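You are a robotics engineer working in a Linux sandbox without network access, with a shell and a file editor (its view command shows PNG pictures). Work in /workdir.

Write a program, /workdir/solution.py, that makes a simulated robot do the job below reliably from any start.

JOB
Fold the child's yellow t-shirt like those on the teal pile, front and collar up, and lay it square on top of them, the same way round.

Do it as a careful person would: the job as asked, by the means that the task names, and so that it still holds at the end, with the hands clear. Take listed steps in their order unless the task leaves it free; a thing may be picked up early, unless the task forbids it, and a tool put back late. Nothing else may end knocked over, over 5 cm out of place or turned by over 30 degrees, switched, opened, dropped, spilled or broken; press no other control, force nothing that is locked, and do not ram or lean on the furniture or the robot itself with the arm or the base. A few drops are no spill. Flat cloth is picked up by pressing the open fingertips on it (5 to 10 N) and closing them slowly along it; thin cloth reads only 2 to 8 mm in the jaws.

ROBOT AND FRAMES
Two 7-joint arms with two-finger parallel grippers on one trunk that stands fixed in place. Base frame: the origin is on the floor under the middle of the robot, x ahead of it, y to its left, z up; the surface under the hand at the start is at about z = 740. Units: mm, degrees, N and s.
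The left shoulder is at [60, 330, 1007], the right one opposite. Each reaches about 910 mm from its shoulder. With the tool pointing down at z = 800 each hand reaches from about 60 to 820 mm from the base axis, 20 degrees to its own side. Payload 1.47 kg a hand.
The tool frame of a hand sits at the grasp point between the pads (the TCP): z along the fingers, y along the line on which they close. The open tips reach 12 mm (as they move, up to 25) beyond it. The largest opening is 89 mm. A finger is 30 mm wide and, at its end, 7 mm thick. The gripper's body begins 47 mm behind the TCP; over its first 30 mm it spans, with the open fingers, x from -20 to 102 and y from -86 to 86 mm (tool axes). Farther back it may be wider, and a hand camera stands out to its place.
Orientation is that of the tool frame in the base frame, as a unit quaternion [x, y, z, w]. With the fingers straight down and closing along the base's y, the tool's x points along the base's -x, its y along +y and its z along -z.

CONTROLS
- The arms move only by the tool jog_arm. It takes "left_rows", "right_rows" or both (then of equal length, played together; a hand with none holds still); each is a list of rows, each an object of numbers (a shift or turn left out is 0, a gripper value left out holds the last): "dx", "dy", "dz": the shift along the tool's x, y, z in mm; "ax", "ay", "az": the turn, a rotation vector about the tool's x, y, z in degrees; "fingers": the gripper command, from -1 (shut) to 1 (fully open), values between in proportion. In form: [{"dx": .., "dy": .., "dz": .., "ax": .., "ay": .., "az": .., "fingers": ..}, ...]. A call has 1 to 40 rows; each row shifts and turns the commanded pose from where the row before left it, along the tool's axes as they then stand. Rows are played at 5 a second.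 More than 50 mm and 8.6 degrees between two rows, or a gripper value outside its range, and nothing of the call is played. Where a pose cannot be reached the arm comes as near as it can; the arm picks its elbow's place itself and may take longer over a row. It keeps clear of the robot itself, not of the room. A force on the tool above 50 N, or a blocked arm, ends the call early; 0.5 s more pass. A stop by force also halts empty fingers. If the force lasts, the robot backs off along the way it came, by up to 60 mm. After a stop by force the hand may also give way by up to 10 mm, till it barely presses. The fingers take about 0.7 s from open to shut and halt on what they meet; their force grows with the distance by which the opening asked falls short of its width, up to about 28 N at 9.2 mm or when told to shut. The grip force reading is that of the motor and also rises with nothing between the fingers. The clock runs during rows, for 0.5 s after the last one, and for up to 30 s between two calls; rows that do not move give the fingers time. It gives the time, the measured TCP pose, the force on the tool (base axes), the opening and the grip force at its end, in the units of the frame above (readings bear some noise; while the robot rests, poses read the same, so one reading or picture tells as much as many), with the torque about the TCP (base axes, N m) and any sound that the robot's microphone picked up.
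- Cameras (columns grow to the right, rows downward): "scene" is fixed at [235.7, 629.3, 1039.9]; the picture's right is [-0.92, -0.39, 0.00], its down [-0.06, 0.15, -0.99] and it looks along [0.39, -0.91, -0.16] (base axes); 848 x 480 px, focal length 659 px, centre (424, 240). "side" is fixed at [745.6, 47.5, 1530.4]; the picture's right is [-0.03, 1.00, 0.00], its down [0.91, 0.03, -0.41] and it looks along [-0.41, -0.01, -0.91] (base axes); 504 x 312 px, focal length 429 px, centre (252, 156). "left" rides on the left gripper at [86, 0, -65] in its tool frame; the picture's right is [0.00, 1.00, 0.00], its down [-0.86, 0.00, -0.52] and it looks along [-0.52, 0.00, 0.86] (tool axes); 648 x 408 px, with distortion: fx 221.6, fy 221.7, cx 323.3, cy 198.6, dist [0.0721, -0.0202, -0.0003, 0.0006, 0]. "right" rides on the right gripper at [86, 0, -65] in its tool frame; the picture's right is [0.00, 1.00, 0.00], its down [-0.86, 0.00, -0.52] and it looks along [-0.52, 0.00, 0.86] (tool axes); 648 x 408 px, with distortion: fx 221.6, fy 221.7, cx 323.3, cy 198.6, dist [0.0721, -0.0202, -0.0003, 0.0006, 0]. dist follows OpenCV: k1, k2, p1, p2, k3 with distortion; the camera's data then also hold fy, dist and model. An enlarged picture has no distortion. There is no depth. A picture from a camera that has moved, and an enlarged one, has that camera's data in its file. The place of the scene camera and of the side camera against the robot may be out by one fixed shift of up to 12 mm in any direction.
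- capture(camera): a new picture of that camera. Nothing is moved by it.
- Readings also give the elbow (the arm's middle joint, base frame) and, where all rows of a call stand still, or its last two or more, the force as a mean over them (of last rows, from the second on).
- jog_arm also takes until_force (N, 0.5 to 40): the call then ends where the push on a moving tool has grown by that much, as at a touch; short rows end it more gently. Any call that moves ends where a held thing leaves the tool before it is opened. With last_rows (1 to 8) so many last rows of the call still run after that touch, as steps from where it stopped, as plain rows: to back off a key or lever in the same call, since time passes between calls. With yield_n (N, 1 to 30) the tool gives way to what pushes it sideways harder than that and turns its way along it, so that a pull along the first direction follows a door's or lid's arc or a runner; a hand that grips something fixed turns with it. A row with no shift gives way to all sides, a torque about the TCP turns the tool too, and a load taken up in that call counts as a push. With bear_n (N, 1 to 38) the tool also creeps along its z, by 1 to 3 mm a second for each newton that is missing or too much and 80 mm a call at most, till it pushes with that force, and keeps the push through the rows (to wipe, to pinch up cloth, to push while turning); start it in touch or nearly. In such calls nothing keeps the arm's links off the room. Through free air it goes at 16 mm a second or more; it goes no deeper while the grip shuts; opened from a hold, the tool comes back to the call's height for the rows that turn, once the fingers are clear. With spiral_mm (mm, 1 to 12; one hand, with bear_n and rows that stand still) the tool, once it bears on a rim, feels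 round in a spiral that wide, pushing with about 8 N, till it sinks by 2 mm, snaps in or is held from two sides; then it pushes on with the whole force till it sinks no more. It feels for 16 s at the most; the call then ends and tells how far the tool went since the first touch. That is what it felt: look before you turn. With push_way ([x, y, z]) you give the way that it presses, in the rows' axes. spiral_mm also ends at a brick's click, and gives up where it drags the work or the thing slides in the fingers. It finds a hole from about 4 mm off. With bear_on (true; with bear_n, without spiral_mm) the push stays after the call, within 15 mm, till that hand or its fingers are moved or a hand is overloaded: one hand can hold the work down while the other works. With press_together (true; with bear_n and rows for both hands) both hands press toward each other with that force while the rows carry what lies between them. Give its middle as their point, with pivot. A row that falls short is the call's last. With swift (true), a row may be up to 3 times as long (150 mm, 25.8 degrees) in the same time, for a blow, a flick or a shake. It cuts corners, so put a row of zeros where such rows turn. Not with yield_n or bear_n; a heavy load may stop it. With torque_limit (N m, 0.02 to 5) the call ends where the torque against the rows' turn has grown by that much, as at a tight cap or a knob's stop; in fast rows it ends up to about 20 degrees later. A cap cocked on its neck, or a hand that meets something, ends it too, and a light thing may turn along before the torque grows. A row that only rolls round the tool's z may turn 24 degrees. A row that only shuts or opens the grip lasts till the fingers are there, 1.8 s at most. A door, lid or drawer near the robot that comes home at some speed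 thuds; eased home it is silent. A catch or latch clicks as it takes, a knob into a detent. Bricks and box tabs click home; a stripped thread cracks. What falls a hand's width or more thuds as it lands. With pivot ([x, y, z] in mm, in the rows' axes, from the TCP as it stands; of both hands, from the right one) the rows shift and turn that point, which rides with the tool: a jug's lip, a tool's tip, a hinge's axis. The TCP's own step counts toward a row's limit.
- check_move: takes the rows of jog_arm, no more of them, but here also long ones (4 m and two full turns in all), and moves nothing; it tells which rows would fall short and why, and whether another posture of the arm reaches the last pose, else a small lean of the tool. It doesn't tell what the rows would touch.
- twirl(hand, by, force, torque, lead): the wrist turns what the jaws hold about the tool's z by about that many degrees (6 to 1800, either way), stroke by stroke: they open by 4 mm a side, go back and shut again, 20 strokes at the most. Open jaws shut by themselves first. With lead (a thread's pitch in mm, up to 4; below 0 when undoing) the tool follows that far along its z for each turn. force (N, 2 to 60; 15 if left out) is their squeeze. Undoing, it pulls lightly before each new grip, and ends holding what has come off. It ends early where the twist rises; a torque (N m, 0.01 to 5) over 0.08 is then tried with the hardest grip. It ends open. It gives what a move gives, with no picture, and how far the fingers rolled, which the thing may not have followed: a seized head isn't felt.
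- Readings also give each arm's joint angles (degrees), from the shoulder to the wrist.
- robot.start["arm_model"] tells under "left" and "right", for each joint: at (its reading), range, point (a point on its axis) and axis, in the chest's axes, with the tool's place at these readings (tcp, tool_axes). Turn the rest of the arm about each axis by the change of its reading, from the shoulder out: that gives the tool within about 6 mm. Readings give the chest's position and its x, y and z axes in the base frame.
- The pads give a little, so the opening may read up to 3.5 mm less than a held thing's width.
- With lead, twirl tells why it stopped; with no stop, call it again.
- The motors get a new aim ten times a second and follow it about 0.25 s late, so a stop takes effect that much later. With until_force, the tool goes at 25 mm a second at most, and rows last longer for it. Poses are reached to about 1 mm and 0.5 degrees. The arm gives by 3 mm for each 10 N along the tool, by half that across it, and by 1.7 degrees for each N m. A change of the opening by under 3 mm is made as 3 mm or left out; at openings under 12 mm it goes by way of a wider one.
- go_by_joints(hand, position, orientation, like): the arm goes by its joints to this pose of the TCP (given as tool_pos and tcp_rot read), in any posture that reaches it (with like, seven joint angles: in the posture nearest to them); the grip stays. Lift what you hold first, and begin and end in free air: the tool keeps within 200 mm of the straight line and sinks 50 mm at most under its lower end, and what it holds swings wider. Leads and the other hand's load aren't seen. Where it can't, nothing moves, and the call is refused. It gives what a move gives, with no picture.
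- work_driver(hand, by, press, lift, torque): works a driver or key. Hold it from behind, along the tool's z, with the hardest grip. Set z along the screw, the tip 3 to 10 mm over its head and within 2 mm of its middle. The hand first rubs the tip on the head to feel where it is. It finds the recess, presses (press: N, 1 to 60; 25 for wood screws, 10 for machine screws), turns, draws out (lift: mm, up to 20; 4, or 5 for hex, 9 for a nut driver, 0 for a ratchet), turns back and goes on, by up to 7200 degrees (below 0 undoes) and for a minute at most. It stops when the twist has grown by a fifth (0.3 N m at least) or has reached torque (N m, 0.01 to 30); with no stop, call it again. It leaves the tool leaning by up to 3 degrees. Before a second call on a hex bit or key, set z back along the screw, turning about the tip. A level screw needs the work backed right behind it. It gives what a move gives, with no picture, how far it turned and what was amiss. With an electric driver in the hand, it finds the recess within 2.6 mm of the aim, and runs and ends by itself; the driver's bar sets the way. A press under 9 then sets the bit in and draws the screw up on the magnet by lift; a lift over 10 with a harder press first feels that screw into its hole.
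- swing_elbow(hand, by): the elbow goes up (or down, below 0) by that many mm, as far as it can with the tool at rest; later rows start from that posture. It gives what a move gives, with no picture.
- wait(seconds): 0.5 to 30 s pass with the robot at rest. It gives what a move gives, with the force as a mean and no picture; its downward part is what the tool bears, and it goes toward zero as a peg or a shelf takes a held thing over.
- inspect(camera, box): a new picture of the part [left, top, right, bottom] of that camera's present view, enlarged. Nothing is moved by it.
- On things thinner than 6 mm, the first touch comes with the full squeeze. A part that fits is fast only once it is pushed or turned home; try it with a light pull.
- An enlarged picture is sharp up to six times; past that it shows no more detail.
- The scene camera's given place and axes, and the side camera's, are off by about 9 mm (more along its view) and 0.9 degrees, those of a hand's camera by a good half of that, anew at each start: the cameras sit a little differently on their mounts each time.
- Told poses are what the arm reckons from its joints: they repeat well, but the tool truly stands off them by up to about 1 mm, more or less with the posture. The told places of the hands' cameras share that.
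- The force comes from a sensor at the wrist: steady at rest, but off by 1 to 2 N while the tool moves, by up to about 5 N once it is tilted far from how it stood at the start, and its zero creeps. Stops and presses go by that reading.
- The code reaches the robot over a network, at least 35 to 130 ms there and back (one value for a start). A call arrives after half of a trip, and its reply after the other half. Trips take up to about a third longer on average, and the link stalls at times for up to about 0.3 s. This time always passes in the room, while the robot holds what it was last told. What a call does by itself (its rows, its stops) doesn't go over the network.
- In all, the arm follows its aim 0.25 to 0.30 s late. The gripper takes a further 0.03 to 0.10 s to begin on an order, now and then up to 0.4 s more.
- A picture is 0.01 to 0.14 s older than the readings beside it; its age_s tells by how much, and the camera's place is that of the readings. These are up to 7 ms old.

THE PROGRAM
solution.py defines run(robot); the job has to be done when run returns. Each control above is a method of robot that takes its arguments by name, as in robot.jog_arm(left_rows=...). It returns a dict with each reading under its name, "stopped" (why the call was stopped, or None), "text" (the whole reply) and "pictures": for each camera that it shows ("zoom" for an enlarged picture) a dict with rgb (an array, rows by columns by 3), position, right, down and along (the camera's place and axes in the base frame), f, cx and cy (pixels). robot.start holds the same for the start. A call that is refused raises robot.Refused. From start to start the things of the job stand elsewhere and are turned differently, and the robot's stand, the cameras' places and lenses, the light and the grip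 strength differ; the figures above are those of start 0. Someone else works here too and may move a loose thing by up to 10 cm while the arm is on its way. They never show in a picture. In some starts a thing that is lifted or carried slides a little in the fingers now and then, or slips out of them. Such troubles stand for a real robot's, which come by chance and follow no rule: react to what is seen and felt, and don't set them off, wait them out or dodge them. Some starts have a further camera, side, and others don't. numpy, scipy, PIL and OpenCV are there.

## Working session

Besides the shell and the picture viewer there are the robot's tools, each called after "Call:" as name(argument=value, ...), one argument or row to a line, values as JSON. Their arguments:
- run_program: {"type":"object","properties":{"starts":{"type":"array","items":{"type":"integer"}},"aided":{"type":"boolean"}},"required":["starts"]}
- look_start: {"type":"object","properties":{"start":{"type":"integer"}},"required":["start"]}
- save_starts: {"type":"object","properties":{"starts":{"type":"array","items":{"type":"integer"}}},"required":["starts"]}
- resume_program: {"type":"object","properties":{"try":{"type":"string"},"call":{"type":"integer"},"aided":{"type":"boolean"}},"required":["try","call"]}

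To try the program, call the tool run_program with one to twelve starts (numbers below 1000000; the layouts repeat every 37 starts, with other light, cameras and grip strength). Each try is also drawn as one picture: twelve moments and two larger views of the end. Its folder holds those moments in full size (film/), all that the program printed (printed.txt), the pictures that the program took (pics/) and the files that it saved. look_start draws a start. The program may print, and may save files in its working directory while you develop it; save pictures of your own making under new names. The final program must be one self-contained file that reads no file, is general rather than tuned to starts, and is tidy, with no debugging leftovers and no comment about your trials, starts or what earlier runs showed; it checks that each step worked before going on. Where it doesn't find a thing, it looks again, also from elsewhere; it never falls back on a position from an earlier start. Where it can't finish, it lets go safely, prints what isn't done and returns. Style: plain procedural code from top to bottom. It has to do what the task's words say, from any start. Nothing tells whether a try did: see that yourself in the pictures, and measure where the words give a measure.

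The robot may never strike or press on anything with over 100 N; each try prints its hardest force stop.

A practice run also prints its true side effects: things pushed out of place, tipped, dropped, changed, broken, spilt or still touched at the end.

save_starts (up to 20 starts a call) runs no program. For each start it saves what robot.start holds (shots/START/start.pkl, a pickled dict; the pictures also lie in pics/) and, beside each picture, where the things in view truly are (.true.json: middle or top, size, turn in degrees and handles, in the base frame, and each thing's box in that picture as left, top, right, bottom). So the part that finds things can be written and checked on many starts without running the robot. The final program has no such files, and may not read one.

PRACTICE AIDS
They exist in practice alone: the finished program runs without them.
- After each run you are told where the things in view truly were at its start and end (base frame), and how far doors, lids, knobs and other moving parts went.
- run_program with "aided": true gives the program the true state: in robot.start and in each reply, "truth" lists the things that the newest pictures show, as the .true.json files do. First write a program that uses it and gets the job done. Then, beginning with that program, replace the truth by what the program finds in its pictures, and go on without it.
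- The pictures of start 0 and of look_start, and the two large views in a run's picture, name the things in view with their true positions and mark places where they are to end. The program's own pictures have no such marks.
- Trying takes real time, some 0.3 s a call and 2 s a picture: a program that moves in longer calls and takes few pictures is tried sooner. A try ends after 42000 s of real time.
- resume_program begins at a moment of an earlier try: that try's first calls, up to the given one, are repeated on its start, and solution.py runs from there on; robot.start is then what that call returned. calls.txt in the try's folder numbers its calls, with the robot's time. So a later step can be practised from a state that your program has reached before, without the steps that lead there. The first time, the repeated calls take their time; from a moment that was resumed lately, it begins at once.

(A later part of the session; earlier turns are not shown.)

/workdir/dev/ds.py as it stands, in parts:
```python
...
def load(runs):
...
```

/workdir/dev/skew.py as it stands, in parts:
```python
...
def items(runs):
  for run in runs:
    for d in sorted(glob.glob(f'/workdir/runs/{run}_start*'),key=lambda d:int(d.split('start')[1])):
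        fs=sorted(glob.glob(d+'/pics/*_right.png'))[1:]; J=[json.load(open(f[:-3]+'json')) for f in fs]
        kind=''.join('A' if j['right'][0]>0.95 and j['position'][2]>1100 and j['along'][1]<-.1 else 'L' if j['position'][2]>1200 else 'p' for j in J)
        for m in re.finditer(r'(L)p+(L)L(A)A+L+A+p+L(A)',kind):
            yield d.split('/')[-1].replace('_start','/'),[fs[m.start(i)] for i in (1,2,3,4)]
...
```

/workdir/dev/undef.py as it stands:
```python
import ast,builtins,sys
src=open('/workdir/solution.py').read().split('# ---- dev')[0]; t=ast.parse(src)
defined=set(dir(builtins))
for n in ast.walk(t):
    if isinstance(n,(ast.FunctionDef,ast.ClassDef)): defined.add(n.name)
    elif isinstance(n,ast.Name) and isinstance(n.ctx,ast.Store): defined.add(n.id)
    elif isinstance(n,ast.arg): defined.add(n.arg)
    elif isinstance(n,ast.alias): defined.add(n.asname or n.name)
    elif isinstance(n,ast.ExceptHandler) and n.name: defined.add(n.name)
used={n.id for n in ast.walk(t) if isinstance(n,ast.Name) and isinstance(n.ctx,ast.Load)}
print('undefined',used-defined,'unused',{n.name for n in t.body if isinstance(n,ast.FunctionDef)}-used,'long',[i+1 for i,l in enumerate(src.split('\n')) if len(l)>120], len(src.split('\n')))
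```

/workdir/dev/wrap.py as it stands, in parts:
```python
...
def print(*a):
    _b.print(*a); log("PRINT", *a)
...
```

```bash
cd /workdir && cmp solution.py dev/final_025.py && rm -f view/*.png && python dev/fin.py 025 && python dev/pm.py 025 && for d in runs/025_start*; do echo "$d: $(cat $d/printed.txt | tr '\n' ' ')"; done
```

```text
64 board 270x229 shirt 235x184 turn 2 edges near/far/right/left +6 +15 +8 +4 fill 0.90
65 board 270x229 shirt 224x190 turn -0 edges near/far/right/left +11 +6 +1 +3 fill 0.88
66 board 271x231 shirt 232x198 turn 1 edges near/far/right/left +3 +8 +2 +13 fill 0.90
67 board 268x227 shirt 232x187 turn -1 edges near/far/right/left +6 +8 -6 -5 fill 0.88
68 board 266x225 shirt 230x176 turn 2 edges near/far/right/left +10 +10 +8 -2 fill 0.91
69 board 271x230 shirt 225x189 turn -0 edges near/far/right/left +6 +2 -8 -6 fill 0.90
70 board 273x230 shirt 229x189 turn 0 edges near/far/right/left +7 +7 -2 -2 fill 0.89
71 board 265x225 shirt 218x182 turn 5 edges near/far/right/left +12 +7 +13 +8 fill 0.89
72 board 264x224 shirt 223x173 turn 2 edges near/far/right/left +8 +4 +11 -5 fill 0.89
73 board 272x231 shirt 223x184 turn 2 edges near/far/right/left +4 +1 +5 +4 fill 0.93
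74 board 266x227 shirt 237x183 turn 1 edges near/far/right/left +9 +16 +2 -3 fill 0.88
75 board 265x226 shirt 223x176 turn -1 edges near/far/right/left +6 +0 +3 -8 fill 0.90
64 pile 214x175 | table L226 W169 widest 174 out 4 fill 0.95 | pile L226 W171 widest 176 out 4 fill 0.96
65 pile 213x173 | table L224 W177 widest 183 out 3 fill 0.94 | pile L216 W175 widest 185 out 7 fill 0.94
66 pile 216x175 | table L236 W183 widest 191 out 4 fill 0.94 | pile L221 W185 widest 196 out 7 fill 0.96
67 pile 212x173 | table L232 W181 widest 188 out 4 fill 0.93 | pile L220 W177 widest 182 out 3 fill 0.93
68 pile 212x173 | table L227 W171 widest 179 out 5 fill 0.97 | pile L218 W167 widest 172 out 3 fill 0.97
69 pile 214x175 | table L230 W173 widest 182 out 5 fill 0.96 | pile L215 W175 widest 181 out 3 fill 0.96
70 pile 216x177 | table L232 W182 widest 188 out 5 fill 0.93 | pile L218 W179 widest 183 out 2 fill 0.93
71 pile 209x171 | table L223 W167 widest 176 out 6 fill 0.94 | pile L207 W170 widest 176 out 4 fill 0.96
72 pile 209x171 | table L227 W164 widest 173 out 5 fill 0.95 | pile L213 W161 widest 168 out 6 fill 0.96
73 pile 215x176 | table L229 W179 widest 183 out 3 fill 0.94 | pile L215 W173 widest 180 out 4 fill 0.98
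74 pile 212x173 | table L232 W173 widest 180 out 5 fill 0.95 | pile L222 W171 widest 179 out 6 fill 0.96
75 pile 210x171 | table L229 W171 widest 178 out 5 fill 0.93 | pile L214 W165 widest 174 out 6 fill 0.96
runs/025_start64: The shirt lies folded on the pile. 
runs/025_start65: The shirt lies folded on the pile. 
runs/025_start66: The shirt lies folded on the pile. 
runs/025_start67: The shirt lies folded on the pile. 
runs/025_start68: The shirt lies folded on the pile. 
runs/025_start69: The shirt lies folded on the pile. 
runs/025_start70: The shirt lies folded on the pile. 
runs/025_start71: The shirt lies folded on the pile. 
runs/025_start72: The shirt lies folded on the pile. 
runs/025_start73: The shirt lies folded on the pile. 
runs/025_start74: The shirt lies folded on the pile. 
runs/025_start75: The shirt lies folded on the pile. 
```

View /workdir/view/a.png

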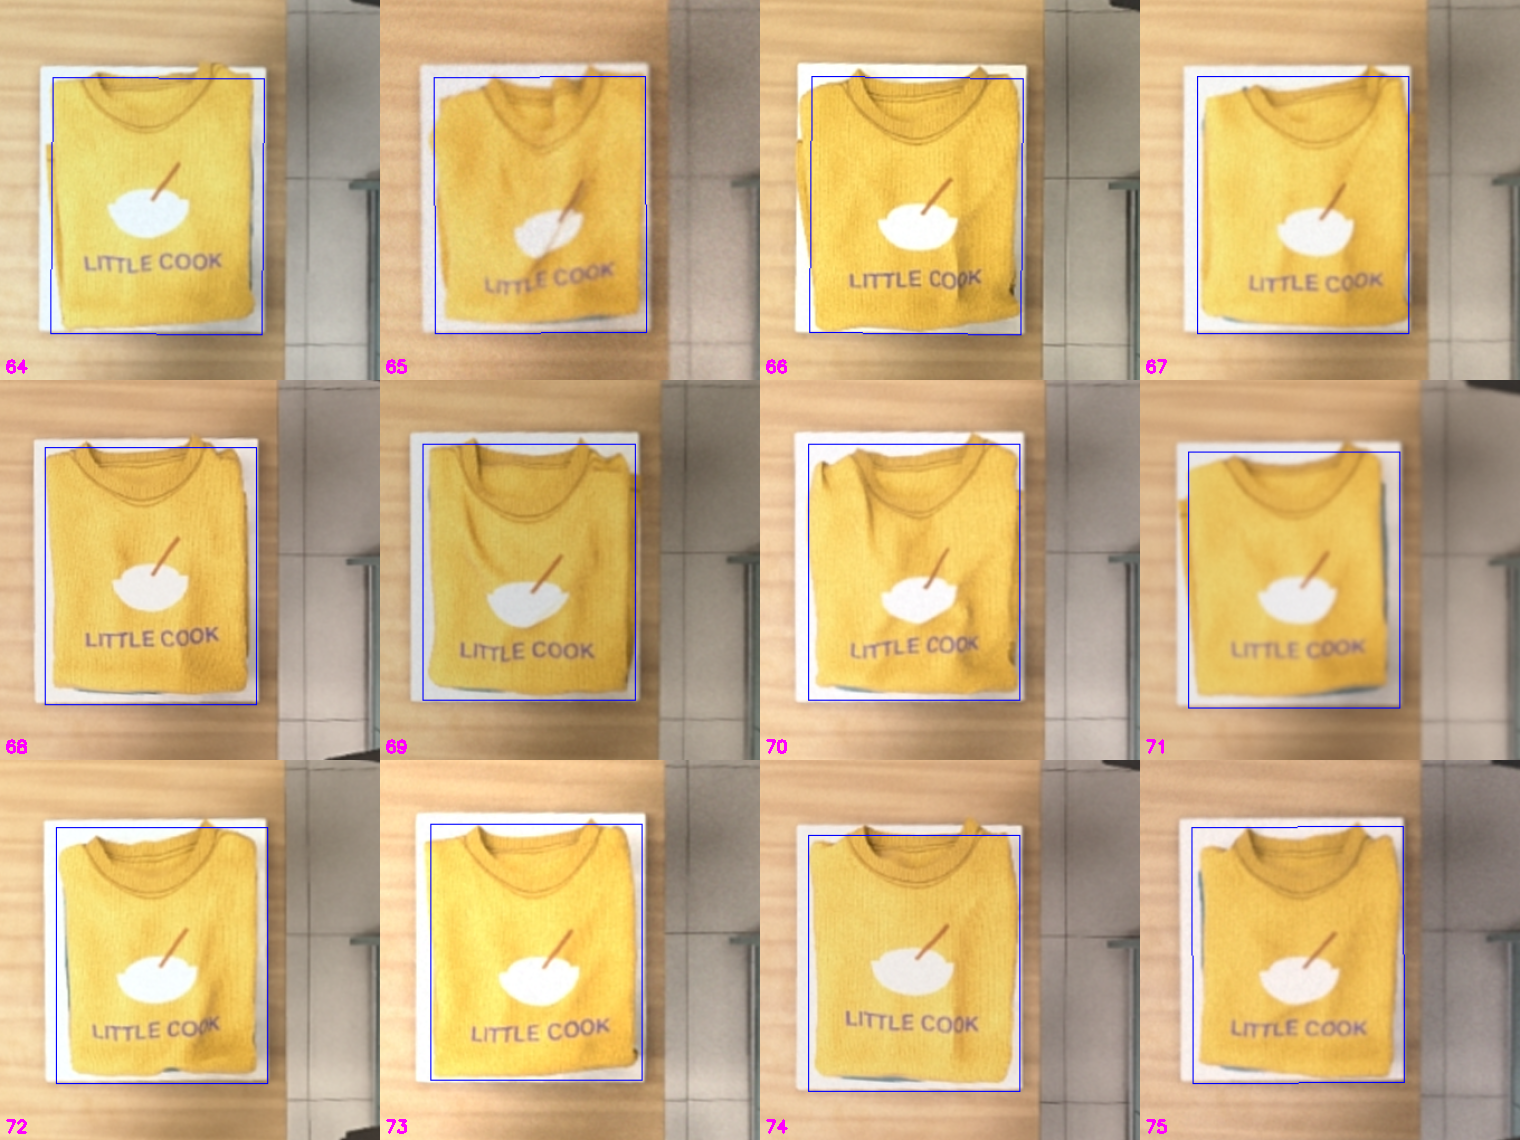

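```bash
cd /workdir && ls shots | sort -n | tr '\n' ' '; echo; python - <<'E'
import json,glob,collections
G=collections.defaultdict(list)
for d in sorted(glob.glob('shots/*'),key=lambda d:int(d.split('/')[1])):
    fs=glob.glob(d+'/**/*.true.json',recursive=True); key={}
    for f in fs:
        t=json.load(open(f)); t=t['things'] if isinstance(t,dict) else t
        for x in t:
            if x['name'] in('yellow t-shirt','linen board'): key[x['name'][0]]=tuple(x['centre'][:2])
    G[(key.get('y'),key.get('l'))].append(int(d.split('/')[1]))
for k,v in G.items(): print(k,v)
E
ls runs/025_start65 runs/025_start65/film
```

```text
0 1 2 3 4 5 6 7 8 9 10 11 12 13 14 15 16 17 18 19 20 21 22 23 24 25 26 27 28 29 30 31 32 33 34 35 36 37 38 39 
((474.0, 54.0), (421.0, -380.0)) [0, 37]
((474.0, 4.0), (415.0, -434.0)) [1, 3, 38]
((524.0, -96.0), None) [2, 12]
((518.0, -164.0), None) [4]
((518.0, -114.0), None) [5]
((468.0, -114.0), (421.0, -530.0)) [6, 18]
((474.0, 4.0), None) [7]
((518.0, -14.0), (471.0, -430.0)) [8, 15]
((574.0, -96.0), (521.0, -530.0)) [9, 21]
((518.0, -64.0), (471.0, -480.0)) [10, 17, 26, 27, 28, 29, 33, 36]
((518.0, -164.0), (471.0, -580.0)) [11]
((474.0, -96.0), (421.0, -530.0)) [13]
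((474.0, 4.0), (421.0, -430.0)) [14, 19]
((568.0, -114.0), (521.0, -530.0)) [16, 24]
((524.0, 4.0), (471.0, -430.0)) [20, 23]
((518.0, -64.0), None) [22]
((524.0, -46.0), (471.0, -480.0)) [25, 30, 31, 32, 34, 35]
((524.0, -96.0), (468.0, -536.0)) [39]
runs/025_start65:
calls.txt
film
film.png
pics
printed.txt
solution.py

runs/025_start65/film:
00_0s.png
01_20s.png
02_49s.png
03_82s.png
04_105s.png
05_133s.png
06_157s.png
07_190s.png
08_229s.png
09_286s.png
10_348s.png
11_412s.png
```

View /workdir/runs/025_start65/film.png

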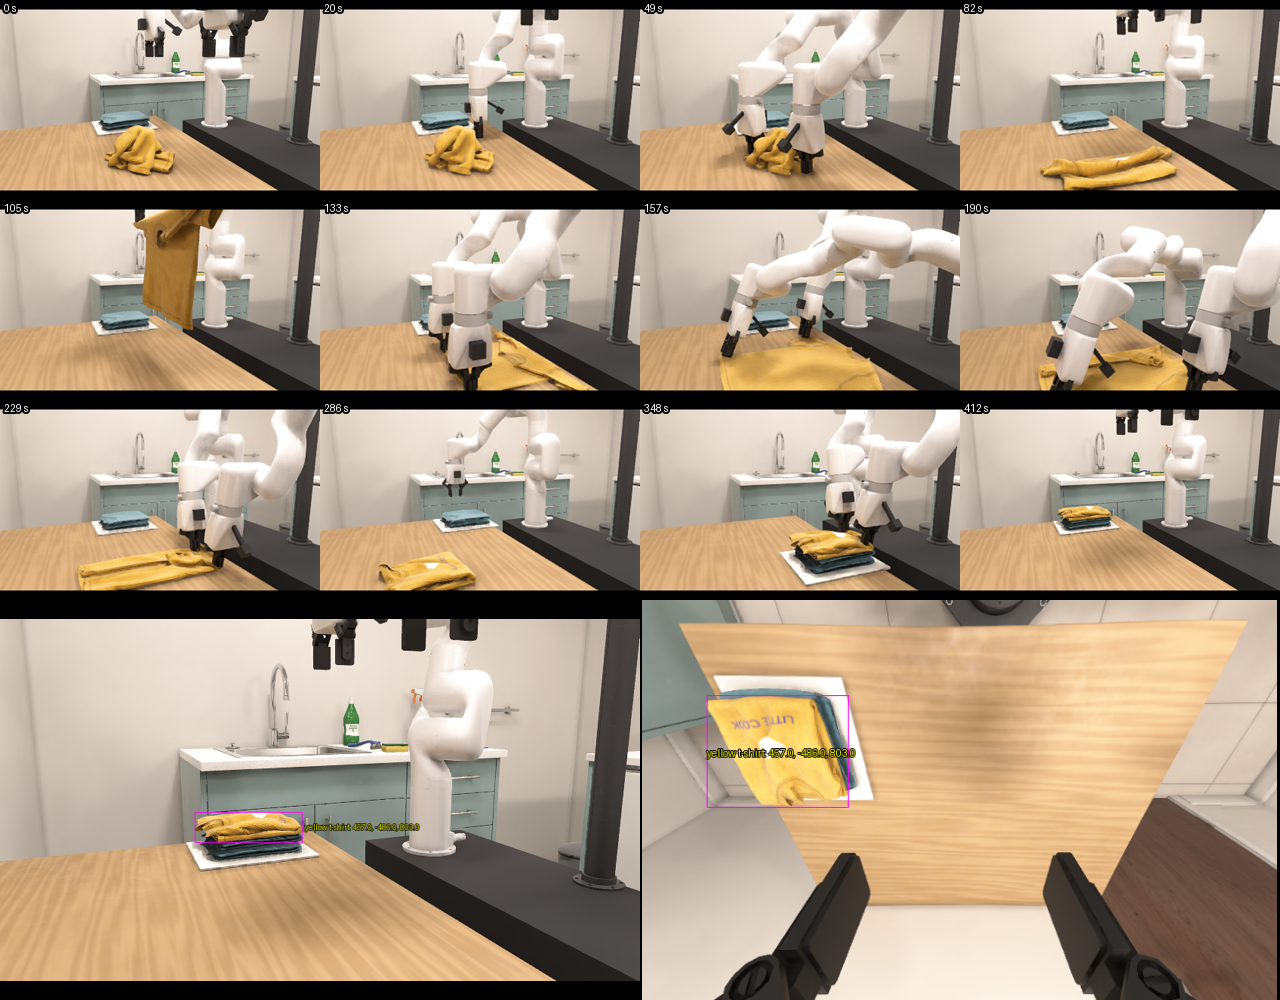

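View /workdir/runs/025_start70/film.png

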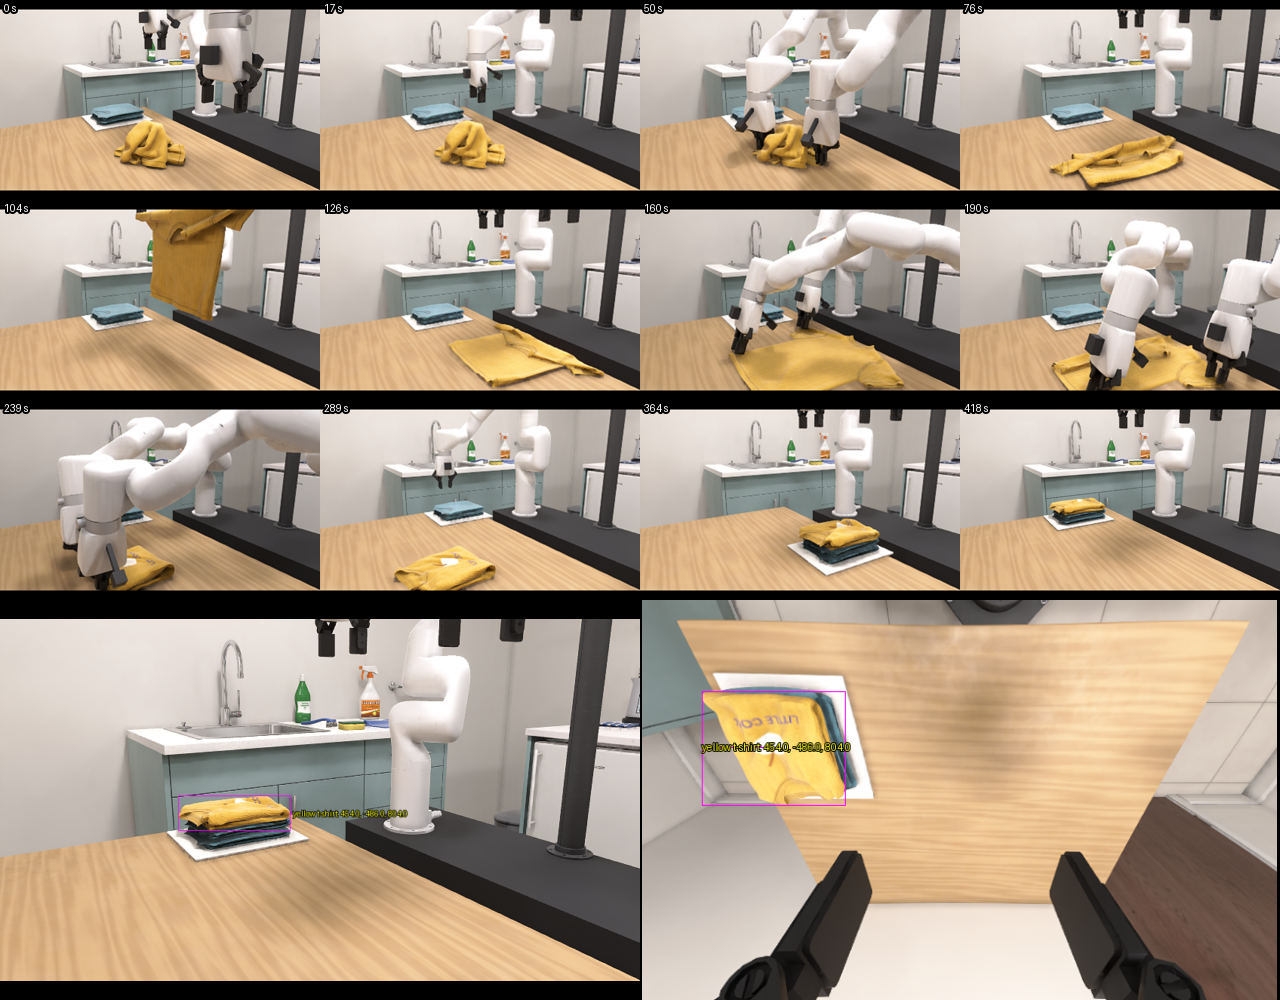

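Call:
run_program(
  starts=[76,78,79,80,82,83,85,87,90,94,95,98],
)

```text
start 76: the program ran to its end; ended at 388 s after 187 calls; force stops 0; side effects: none; picture: runs/026_start76/film.png
truly, at the start (base frame, mm): yellow t-shirt middle [524.0, -96.0, 772.0], its own corners (two of the hem, then the upper outer ends) [[445.0, -100.0, 741.0], [517.0, -91.0, 741.0], [573.0, -194.0, 741.0], [469.0, -19.0, 741.0]], the middle of its top edge [608.0, -118.0, 745.0], 20% lying open; folded teal t-shirt middle [463.0, -541.0, 779.0], turned -88.0 degrees; folded teal t-shirt middle [473.0, -536.0, 758.0], turned -91.0 degrees; linen board middle [468.0, -536.0, 744.0], turned -89.0 degrees
truly, at the end (base frame, mm): yellow t-shirt middle [459.0, -542.0, 803.0], its own corners (two of the hem, then the upper outer ends) [[527.0, -508.0, 801.0], [521.0, -586.0, 805.0], [504.0, -520.0, 810.0], [513.0, -565.0, 803.0]], the middle of its top edge [575.0, -552.0, 781.0], 28% lying open
The shirt lies folded on the pile.

start 78: the program ran to its end; ended at 407 s after 196 calls; force stops 0; side effects: none; picture: runs/026_start78/film.png
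truly, at the start (base frame, mm): yellow t-shirt middle [518.0, -164.0, 772.0], its own corners (two of the hem, then the upper outer ends) [[597.0, -159.0, 741.0], [525.0, -168.0, 741.0], [469.0, -66.0, 741.0], [573.0, -241.0, 741.0]], the middle of its top edge [434.0, -142.0, 745.0], 20% lying open; folded teal t-shirt middle [466.0, -585.0, 779.0], turned -89.0 degrees; folded teal t-shirt middle [476.0, -580.0, 758.0], turned -91.0 degrees
truly, at the end (base frame, mm): yellow t-shirt middle [464.0, -584.0, 803.0], its own corners (two of the hem, then the upper outer ends) [[533.0, -548.0, 800.0], [522.0, -608.0, 801.0], [508.0, -553.0, 799.0], [516.0, -540.0, 799.0]], the middle of its top edge [578.0, -591.0, 782.0], 28% lying open
The shirt lies folded on the pile.

start 79: the program ran to its end; ended at 405 s after 197 calls; force stops 0; side effects: none; picture: runs/026_start79/film.png
truly, at the start (base frame, mm): yellow t-shirt middle [518.0, -114.0, 772.0], its own corners (two of the hem, then the upper outer ends) [[597.0, -109.0, 741.0], [525.0, -118.0, 741.0], [469.0, -16.0, 741.0], [573.0, -191.0, 741.0]], the middle of its top edge [434.0, -92.0, 745.0], 20% lying open; folded teal t-shirt middle [466.0, -535.0, 779.0], turned -89.0 degrees; folded teal t-shirt middle [476.0, -530.0, 758.0], turned -91.0 degrees; linen board middle [471.0, -530.0, 744.0], turned -90.0 degrees
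truly, at the end (base frame, mm): yellow t-shirt middle [459.0, -534.0, 802.0], its own corners (two of the hem, then the upper outer ends) [[534.0, -489.0, 805.0], [538.0, -564.0, 799.0], [507.0, -487.0, 803.0], [457.0, -544.0, 800.0]], the middle of its top edge [577.0, -529.0, 788.0], 28% lying open
The shirt lies folded on the pile.

start 80: the program ran to its end; ended at 409 s after 198 calls; force stops 0; side effects: none; picture: runs/026_start80/film.png
truly, at the start (base frame, mm): yellow t-shirt middle [468.0, -114.0, 772.0], its own corners (two of the hem, then the upper outer ends) [[547.0, -109.0, 741.0], [475.0, -118.0, 741.0], [419.0, -16.0, 741.0], [523.0, -191.0, 741.0]], the middle of its top edge [384.0, -92.0, 745.0], 20% lying open
truly, at the end (base frame, mm): yellow t-shirt middle [401.0, -534.0, 803.0], its own corners (two of the hem, then the upper outer ends) [[470.0, -524.0, 799.0], [473.0, -548.0, 802.0], [444.0, -488.0, 802.0], [425.0, -521.0, 797.0]], the middle of its top edge [516.0, -547.0, 791.0], 26% lying open
The shirt lies folded on the pile.

start 82: the program ran to its end; ended at 410 s after 195 calls; force stops 0; side effects: none; picture: runs/026_start82/film.png
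truly, at the start (base frame, mm): yellow t-shirt middle [518.0, -14.0, 772.0], its own corners (two of the hem, then the upper outer ends) [[597.0, -9.0, 741.0], [525.0, -18.0, 741.0], [469.0, 84.0, 741.0], [573.0, -91.0, 741.0]], the middle of its top edge [434.0, 8.0, 745.0], 20% lying open; folded teal t-shirt middle [466.0, -435.0, 779.0], turned -89.0 degrees; folded teal t-shirt middle [476.0, -430.0, 758.0], turned -91.0 degrees; linen board middle [471.0, -430.0, 744.0], turned -90.0 degrees
truly, at the end (base frame, mm): yellow t-shirt middle [454.0, -437.0, 803.0], its own corners (two of the hem, then the upper outer ends) [[519.0, -413.0, 805.0], [526.0, -454.0, 799.0], [496.0, -384.0, 803.0], [470.0, -435.0, 801.0]], the middle of its top edge [569.0, -449.0, 790.0], 26% lying open
The shirt lies folded on the pile.

start 83: the program ran to its end; ended at 947 s after 411 calls; force stops 0; side effects: none; picture: runs/026_start83/film.png
truly, at the start (base frame, mm): yellow t-shirt middle [574.0, -96.0, 772.0], its own corners (two of the hem, then the upper outer ends) [[495.0, -100.0, 741.0], [567.0, -91.0, 741.0], [623.0, -194.0, 741.0], [519.0, -19.0, 741.0]], the middle of its top edge [658.0, -118.0, 745.0], 20% lying open; folded teal t-shirt middle [516.0, -534.0, 779.0], turned -89.0 degrees; folded teal t-shirt middle [526.0, -530.0, 758.0], turned -91.0 degrees; linen board middle [521.0, -530.0, 744.0], turned -90.0 degrees
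truly, at the end (base frame, mm): yellow t-shirt middle [500.0, -545.0, 802.0], its own corners (two of the hem, then the upper outer ends) [[571.0, -517.0, 801.0], [566.0, -567.0, 803.0], [536.0, -507.0, 809.0], [552.0, -516.0, 799.0]], the middle of its top edge [615.0, -539.0, 785.0], 28% lying open
The shirt has to be spread again: something sticks out at its side.
The shirt lies folded on the pile.

start 85: the program ran to its end; ended at 430 s after 198 calls; force stops 0; side effects: none; picture: runs/026_start85/film.png
truly, at the start (base frame, mm): yellow t-shirt middle [518.0, -164.0, 772.0], its own corners (two of the hem, then the upper outer ends) [[597.0, -159.0, 741.0], [525.0, -168.0, 741.0], [469.0, -66.0, 741.0], [573.0, -241.0, 741.0]], the middle of its top edge [434.0, -142.0, 745.0], 20% lying open
truly, at the end (base frame, mm): yellow t-shirt middle [454.0, -590.0, 803.0], its own corners (two of the hem, then the upper outer ends) [[536.0, -583.0, 800.0], [520.0, -612.0, 805.0], [502.0, -559.0, 805.0], [476.0, -620.0, 808.0]], the middle of its top edge [568.0, -591.0, 790.0], 27% lying open
The shirt lies folded on the pile.

start 87: the program ran to its end; ended at 392 s after 187 calls; force stops 0; side effects: none; picture: runs/026_start87/film.png
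truly, at the start (base frame, mm): yellow t-shirt middle [474.0, -96.0, 772.0], its own corners (two of the hem, then the upper outer ends) [[395.0, -100.0, 741.0], [467.0, -91.0, 741.0], [523.0, -194.0, 741.0], [419.0, -19.0, 741.0]], the middle of its top edge [558.0, -118.0, 745.0], 20% lying open; folded teal t-shirt middle [416.0, -535.0, 779.0], turned -89.0 degrees; folded teal t-shirt middle [426.0, -531.0, 758.0], turned -91.0 degrees; linen board middle [421.0, -530.0, 744.0], turned -90.0 degrees
truly, at the end (base frame, mm): yellow t-shirt middle [400.0, -541.0, 802.0], its own corners (two of the hem, then the upper outer ends) [[493.0, -517.0, 800.0], [468.0, -569.0, 802.0], [439.0, -512.0, 808.0], [437.0, -586.0, 807.0]], the middle of its top edge [512.0, -538.0, 791.0], 27% lying open
The shirt lies folded on the pile.

start 90: the program ran to its end; ended at 417 s after 191 calls; force stops 0; side effects: none; picture: runs/026_start90/film.png
truly, at the start (base frame, mm): yellow t-shirt middle [568.0, -114.0, 772.0], its own corners (two of the hem, then the upper outer ends) [[647.0, -109.0, 741.0], [575.0, -118.0, 741.0], [519.0, -16.0, 741.0], [623.0, -191.0, 741.0]], the middle of its top edge [484.0, -92.0, 745.0], 20% lying open; folded teal t-shirt middle [516.0, -534.0, 779.0], turned -89.0 degrees; folded teal t-shirt middle [526.0, -530.0, 758.0], turned -91.0 degrees; linen board middle [521.0, -530.0, 744.0], turned -90.0 degrees
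truly, at the end (base frame, mm): yellow t-shirt middle [506.0, -535.0, 802.0], its own corners (two of the hem, then the upper outer ends) [[584.0, -518.0, 800.0], [578.0, -553.0, 802.0], [548.0, -505.0, 808.0], [542.0, -566.0, 798.0]], the middle of its top edge [619.0, -529.0, 790.0], 27% lying open
The shirt lies folded on the pile.

start 94: the program ran to its end; ended at 377 s after 183 calls; force stops 0; side effects: none; picture: runs/026_start94/film.png
truly, at the start (base frame, mm): yellow t-shirt middle [524.0, 4.0, 772.0], its own corners (two of the hem, then the upper outer ends) [[445.0, 0.0, 741.0], [517.0, 9.0, 741.0], [573.0, -94.0, 741.0], [469.0, 81.0, 741.0]], the middle of its top edge [608.0, -18.0, 745.0], 20% lying open; folded teal t-shirt middle [466.0, -435.0, 779.0], turned -89.0 degrees; folded teal t-shirt middle [476.0, -430.0, 758.0], turned -91.0 degrees; linen board middle [471.0, -430.0, 744.0], turned -90.0 degrees
truly, at the end (base frame, mm): yellow t-shirt middle [458.0, -430.0, 802.0], its own corners (two of the hem, then the upper outer ends) [[531.0, -390.0, 799.0], [524.0, -443.0, 801.0], [500.0, -395.0, 813.0], [504.0, -448.0, 794.0]], the middle of its top edge [575.0, -425.0, 786.0], 29% lying open
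The shirt lies folded on the pile.

start 95: the program ran to its end; ended at 366 s after 176 calls; force stops 0; side effects: none; picture: runs/026_start95/film.png
truly, at the start (base frame, mm): yellow t-shirt middle [574.0, -96.0, 772.0], its own corners (two of the hem, then the upper outer ends) [[495.0, -100.0, 741.0], [567.0, -91.0, 741.0], [623.0, -194.0, 741.0], [519.0, -19.0, 741.0]], the middle of its top edge [658.0, -118.0, 745.0], 20% lying open; folded teal t-shirt middle [516.0, -534.0, 779.0], turned -89.0 degrees
truly, at the end (base frame, mm): yellow t-shirt middle [506.0, -538.0, 802.0], its own corners (two of the hem, then the upper outer ends) [[588.0, -513.0, 804.0], [571.0, -569.0, 805.0], [549.0, -509.0, 808.0], [544.0, -571.0, 805.0]], the middle of its top edge [620.0, -539.0, 791.0], 28% lying open
The shirt lies folded on the pile.

start 98: the program ran to its end; ended at 403 s after 193 calls; force stops 0; side effects: none; picture: runs/026_start98/film.png
truly, at the start (base frame, mm): yellow t-shirt middle [568.0, -114.0, 772.0], its own corners (two of the hem, then the upper outer ends) [[647.0, -109.0, 741.0], [575.0, -118.0, 741.0], [519.0, -16.0, 741.0], [623.0, -191.0, 741.0]], the middle of its top edge [484.0, -92.0, 745.0], 20% lying open; folded teal t-shirt middle [516.0, -534.0, 779.0], turned -89.0 degrees
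truly, at the end (base frame, mm): yellow t-shirt middle [510.0, -534.0, 803.0], its own corners (two of the hem, then the upper outer ends) [[582.0, -523.0, 799.0], [580.0, -549.0, 804.0], [552.0, -491.0, 814.0], [529.0, -574.0, 803.0]], the middle of its top edge [629.0, -538.0, 780.0], 26% lying open
The shirt lies folded on the pile.
```

```bash
cd /workdir && cmp solution.py dev/final_025.py && rm -f view/*.png && python dev/fin.py 026 && python dev/pm.py 026
```

```text
76 board 262x224 shirt 223x197 turn 1 edges near/far/right/left +13 +6 -6 +2 fill 0.88
78 board 267x227 shirt 231x185 turn -0 edges near/far/right/left +13 +15 +1 -1 fill 0.92
79 board 268x229 shirt 225x194 turn 3 edges near/far/right/left +8 +10 -1 +13 fill 0.91
80 board 259x220 shirt 225x169 turn -3 edges near/far/right/left +9 +3 +7 -7 fill 0.91
82 board 267x227 shirt 223x175 turn -0 edges near/far/right/left +11 +4 +5 -8 fill 0.92
83 board 268x237 shirt 231x188 turn 7 edges near/far/right/left +6 +14 +11 +15 fill 0.90
85 board 264x224 shirt 226x181 turn 1 edges near/far/right/left +10 +7 +2 -6 fill 0.92
87 board 274x233 shirt 239x200 turn 1 edges near/far/right/left -3 +7 -11 -0 fill 0.85
90 board 271x230 shirt 236x187 turn 4 edges near/far/right/left +8 +17 +4 +8 fill 0.91
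94 board 270x228 shirt 234x199 turn 7 edges near/far/right/left +6 +18 +2 +16 fill 0.89
95 board 263x224 shirt 230x189 turn 2 edges near/far/right/left +8 +9 -2 -2 fill 0.86
98 board 263x224 shirt 227x175 turn 2 edges near/far/right/left +12 +12 +10 -4 fill 0.92
76 pile 208x173 | table L233 W175 widest 178 out 2 fill 0.97 | pile L214 W175 widest 190 out 8 fill 0.98
78 pile 212x177 | table L238 W179 widest 187 out 6 fill 0.92 | pile L222 W179 widest 181 out 1 fill 0.94
79 pile 210x173 | table L221 W187 widest 191 out 3 fill 0.95 | pile L215 W180 widest 190 out 5 fill 0.97
80 pile 206x169 | table L226 W162 widest 173 out 7 fill 0.95 | pile L212 W161 widest 165 out 3 fill 0.96
82 pile 209x169 | table L221 W169 widest 176 out 4 fill 0.96 | pile L214 W165 widest 171 out 3 fill 0.97
83 pile 213x177 | table L256 W215 widest 229 out 8 fill 0.93 | table L232 W137 widest 154 out 10 fill 0.82 | table L233 W173 widest 177 out 2 fill 0.98 | pile L222 W174 widest 185 out 6 fill 0.97
85 pile 208x175 | table L228 W173 widest 180 out 4 fill 0.96 | pile L217 W171 widest 174 out 2 fill 0.97
87 pile 219x179 | table L230 W181 widest 191 out 8 fill 0.94 | pile L226 W183 widest 195 out 8 fill 0.93
90 pile 215x177 | table L230 W175 widest 186 out 6 fill 0.98 | pile L222 W175 widest 182 out 6 fill 0.97
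94 pile 215x175 | table L239 W179 widest 186 out 4 fill 0.94 | pile L226 W185 widest 196 out 8 fill 0.95
95 pile 208x171 | table L225 W179 widest 180 out 1 fill 0.92 | pile L216 W175 widest 183 out 5 fill 0.94
98 pile 208x171 | table L228 W169 widest 173 out 2 fill 0.97 | pile L220 W167 widest 169 out 1 fill 0.96
```

View /workdir/view/a.png

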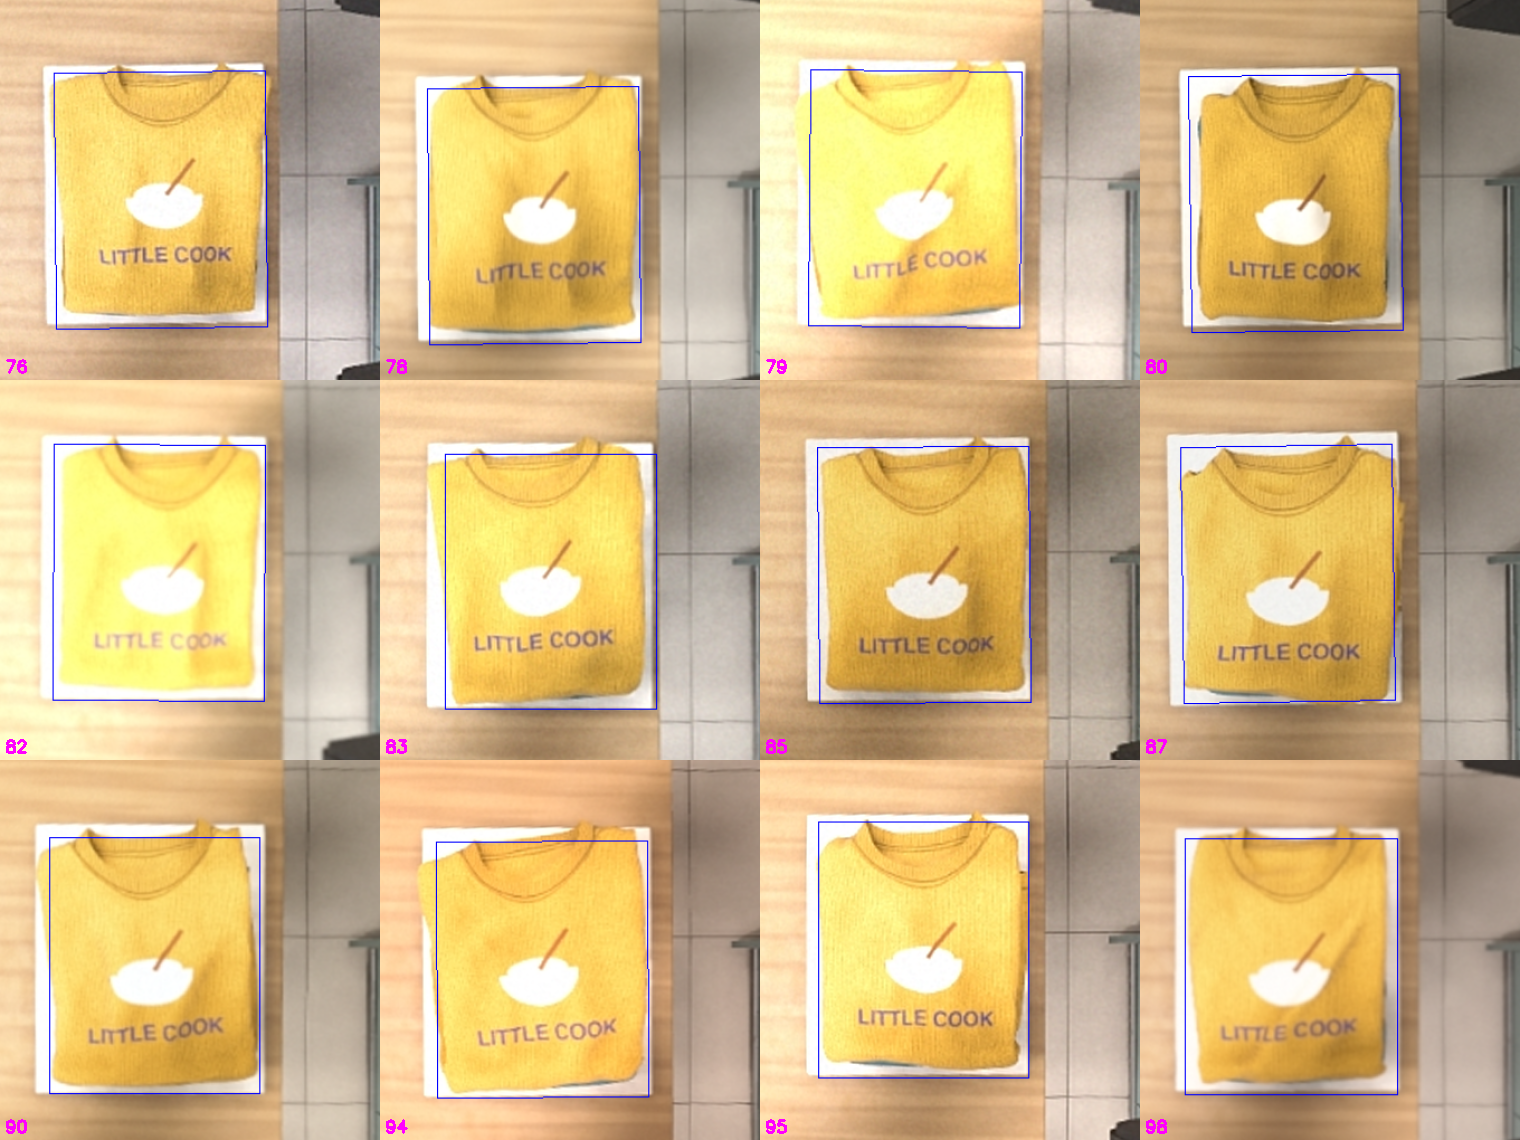

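View /workdir/runs/026_start83/film.png

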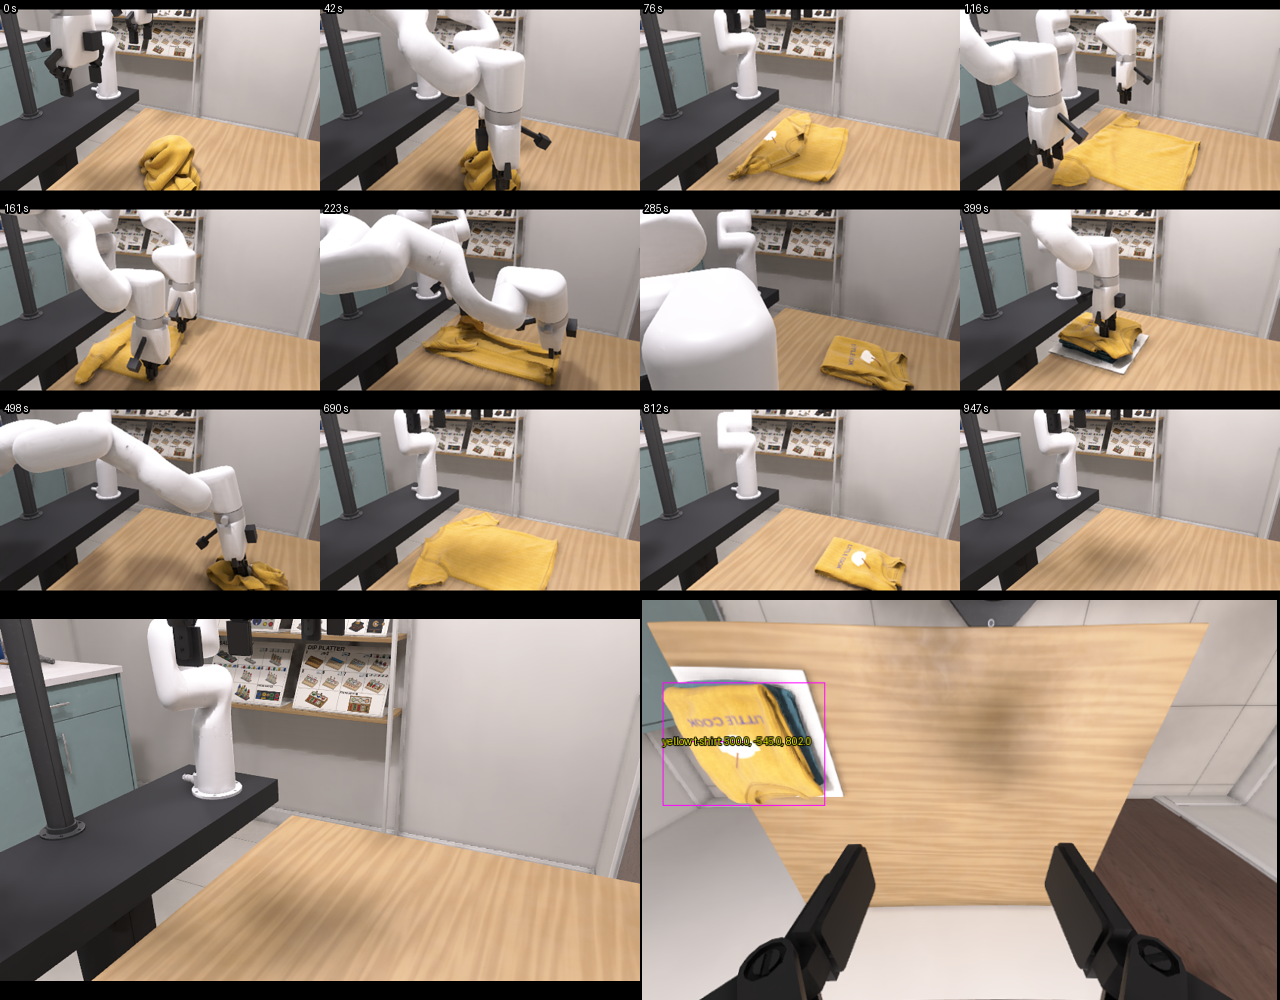

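```bash
cd /workdir && cmp solution.py runs/026_start98/solution.py && cmp solution.py runs/025_start64/solution.py && echo "same file as in both batches"; python dev/undef.py; grep -nE '^(import|from) ' solution.py; grep -nEi 'open\(|pickle|imwrite|\.save|truth|aided|debug|todo|trial|start [0-9]' solution.py; grep -n '#' solution.py | grep -v -- '-----'; grep -n 'print(' solution.py
```

```text
same file as in both batches
undefined set() unused {'run'} long [] 1179
6:import cv2
7:import numpy as np
8:from scipy import ndimage
9:from scipy.optimize import least_squares
10:from scipy.spatial.transform import Rotation
16:OPEN = 89.0                  # widest opening
17:TIP = 24.3                   # fingertips beyond the TCP at small openings
18:LENS = np.array([86.0, 0.0, -65.0])   # a hand camera's nominal place in the tool frame
19:CELL = 2.0                   # mesh of the top views
22:SHIRT_LENGTH = 420.0         # from hem to collar
23:SLEEVE_REACH = 235.0         # from the shirt's middle to a sleeve's tip
24:BOARD = np.array([270.0, 230.0])      # the board under the pile, along x and y
26:TRUNK_CLEAR = 215.0          # no nearer to the robot may a hand pinch, however it is turned
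28:S = {}                       # the robot, its last readings and what has been measured
451:        length += 9   # it closes up a little when it is carried
720:        if abs(yaw) > 225:   # rolled round in rows, the wrist would drag the elbow toward the other arm
696:            print(f"The {hand} hand could not be gauged; going on with its nominal figures.")
701:        print("The collars on the pile do not seem to point away from the robot.")
817:            print(f"Setback in {step.__name__}: {setback}.")
1154:        print(f"The shirt has to be spread again: {reason}.")
1174:        print(f"Giving up: {reason}.")
1176:    print("The shirt lies folded on the pile." if stacked else "Not done: the shirt does not lie folded on the pile.")
1178:        print("Not done: the pile is not back in its place.")
```

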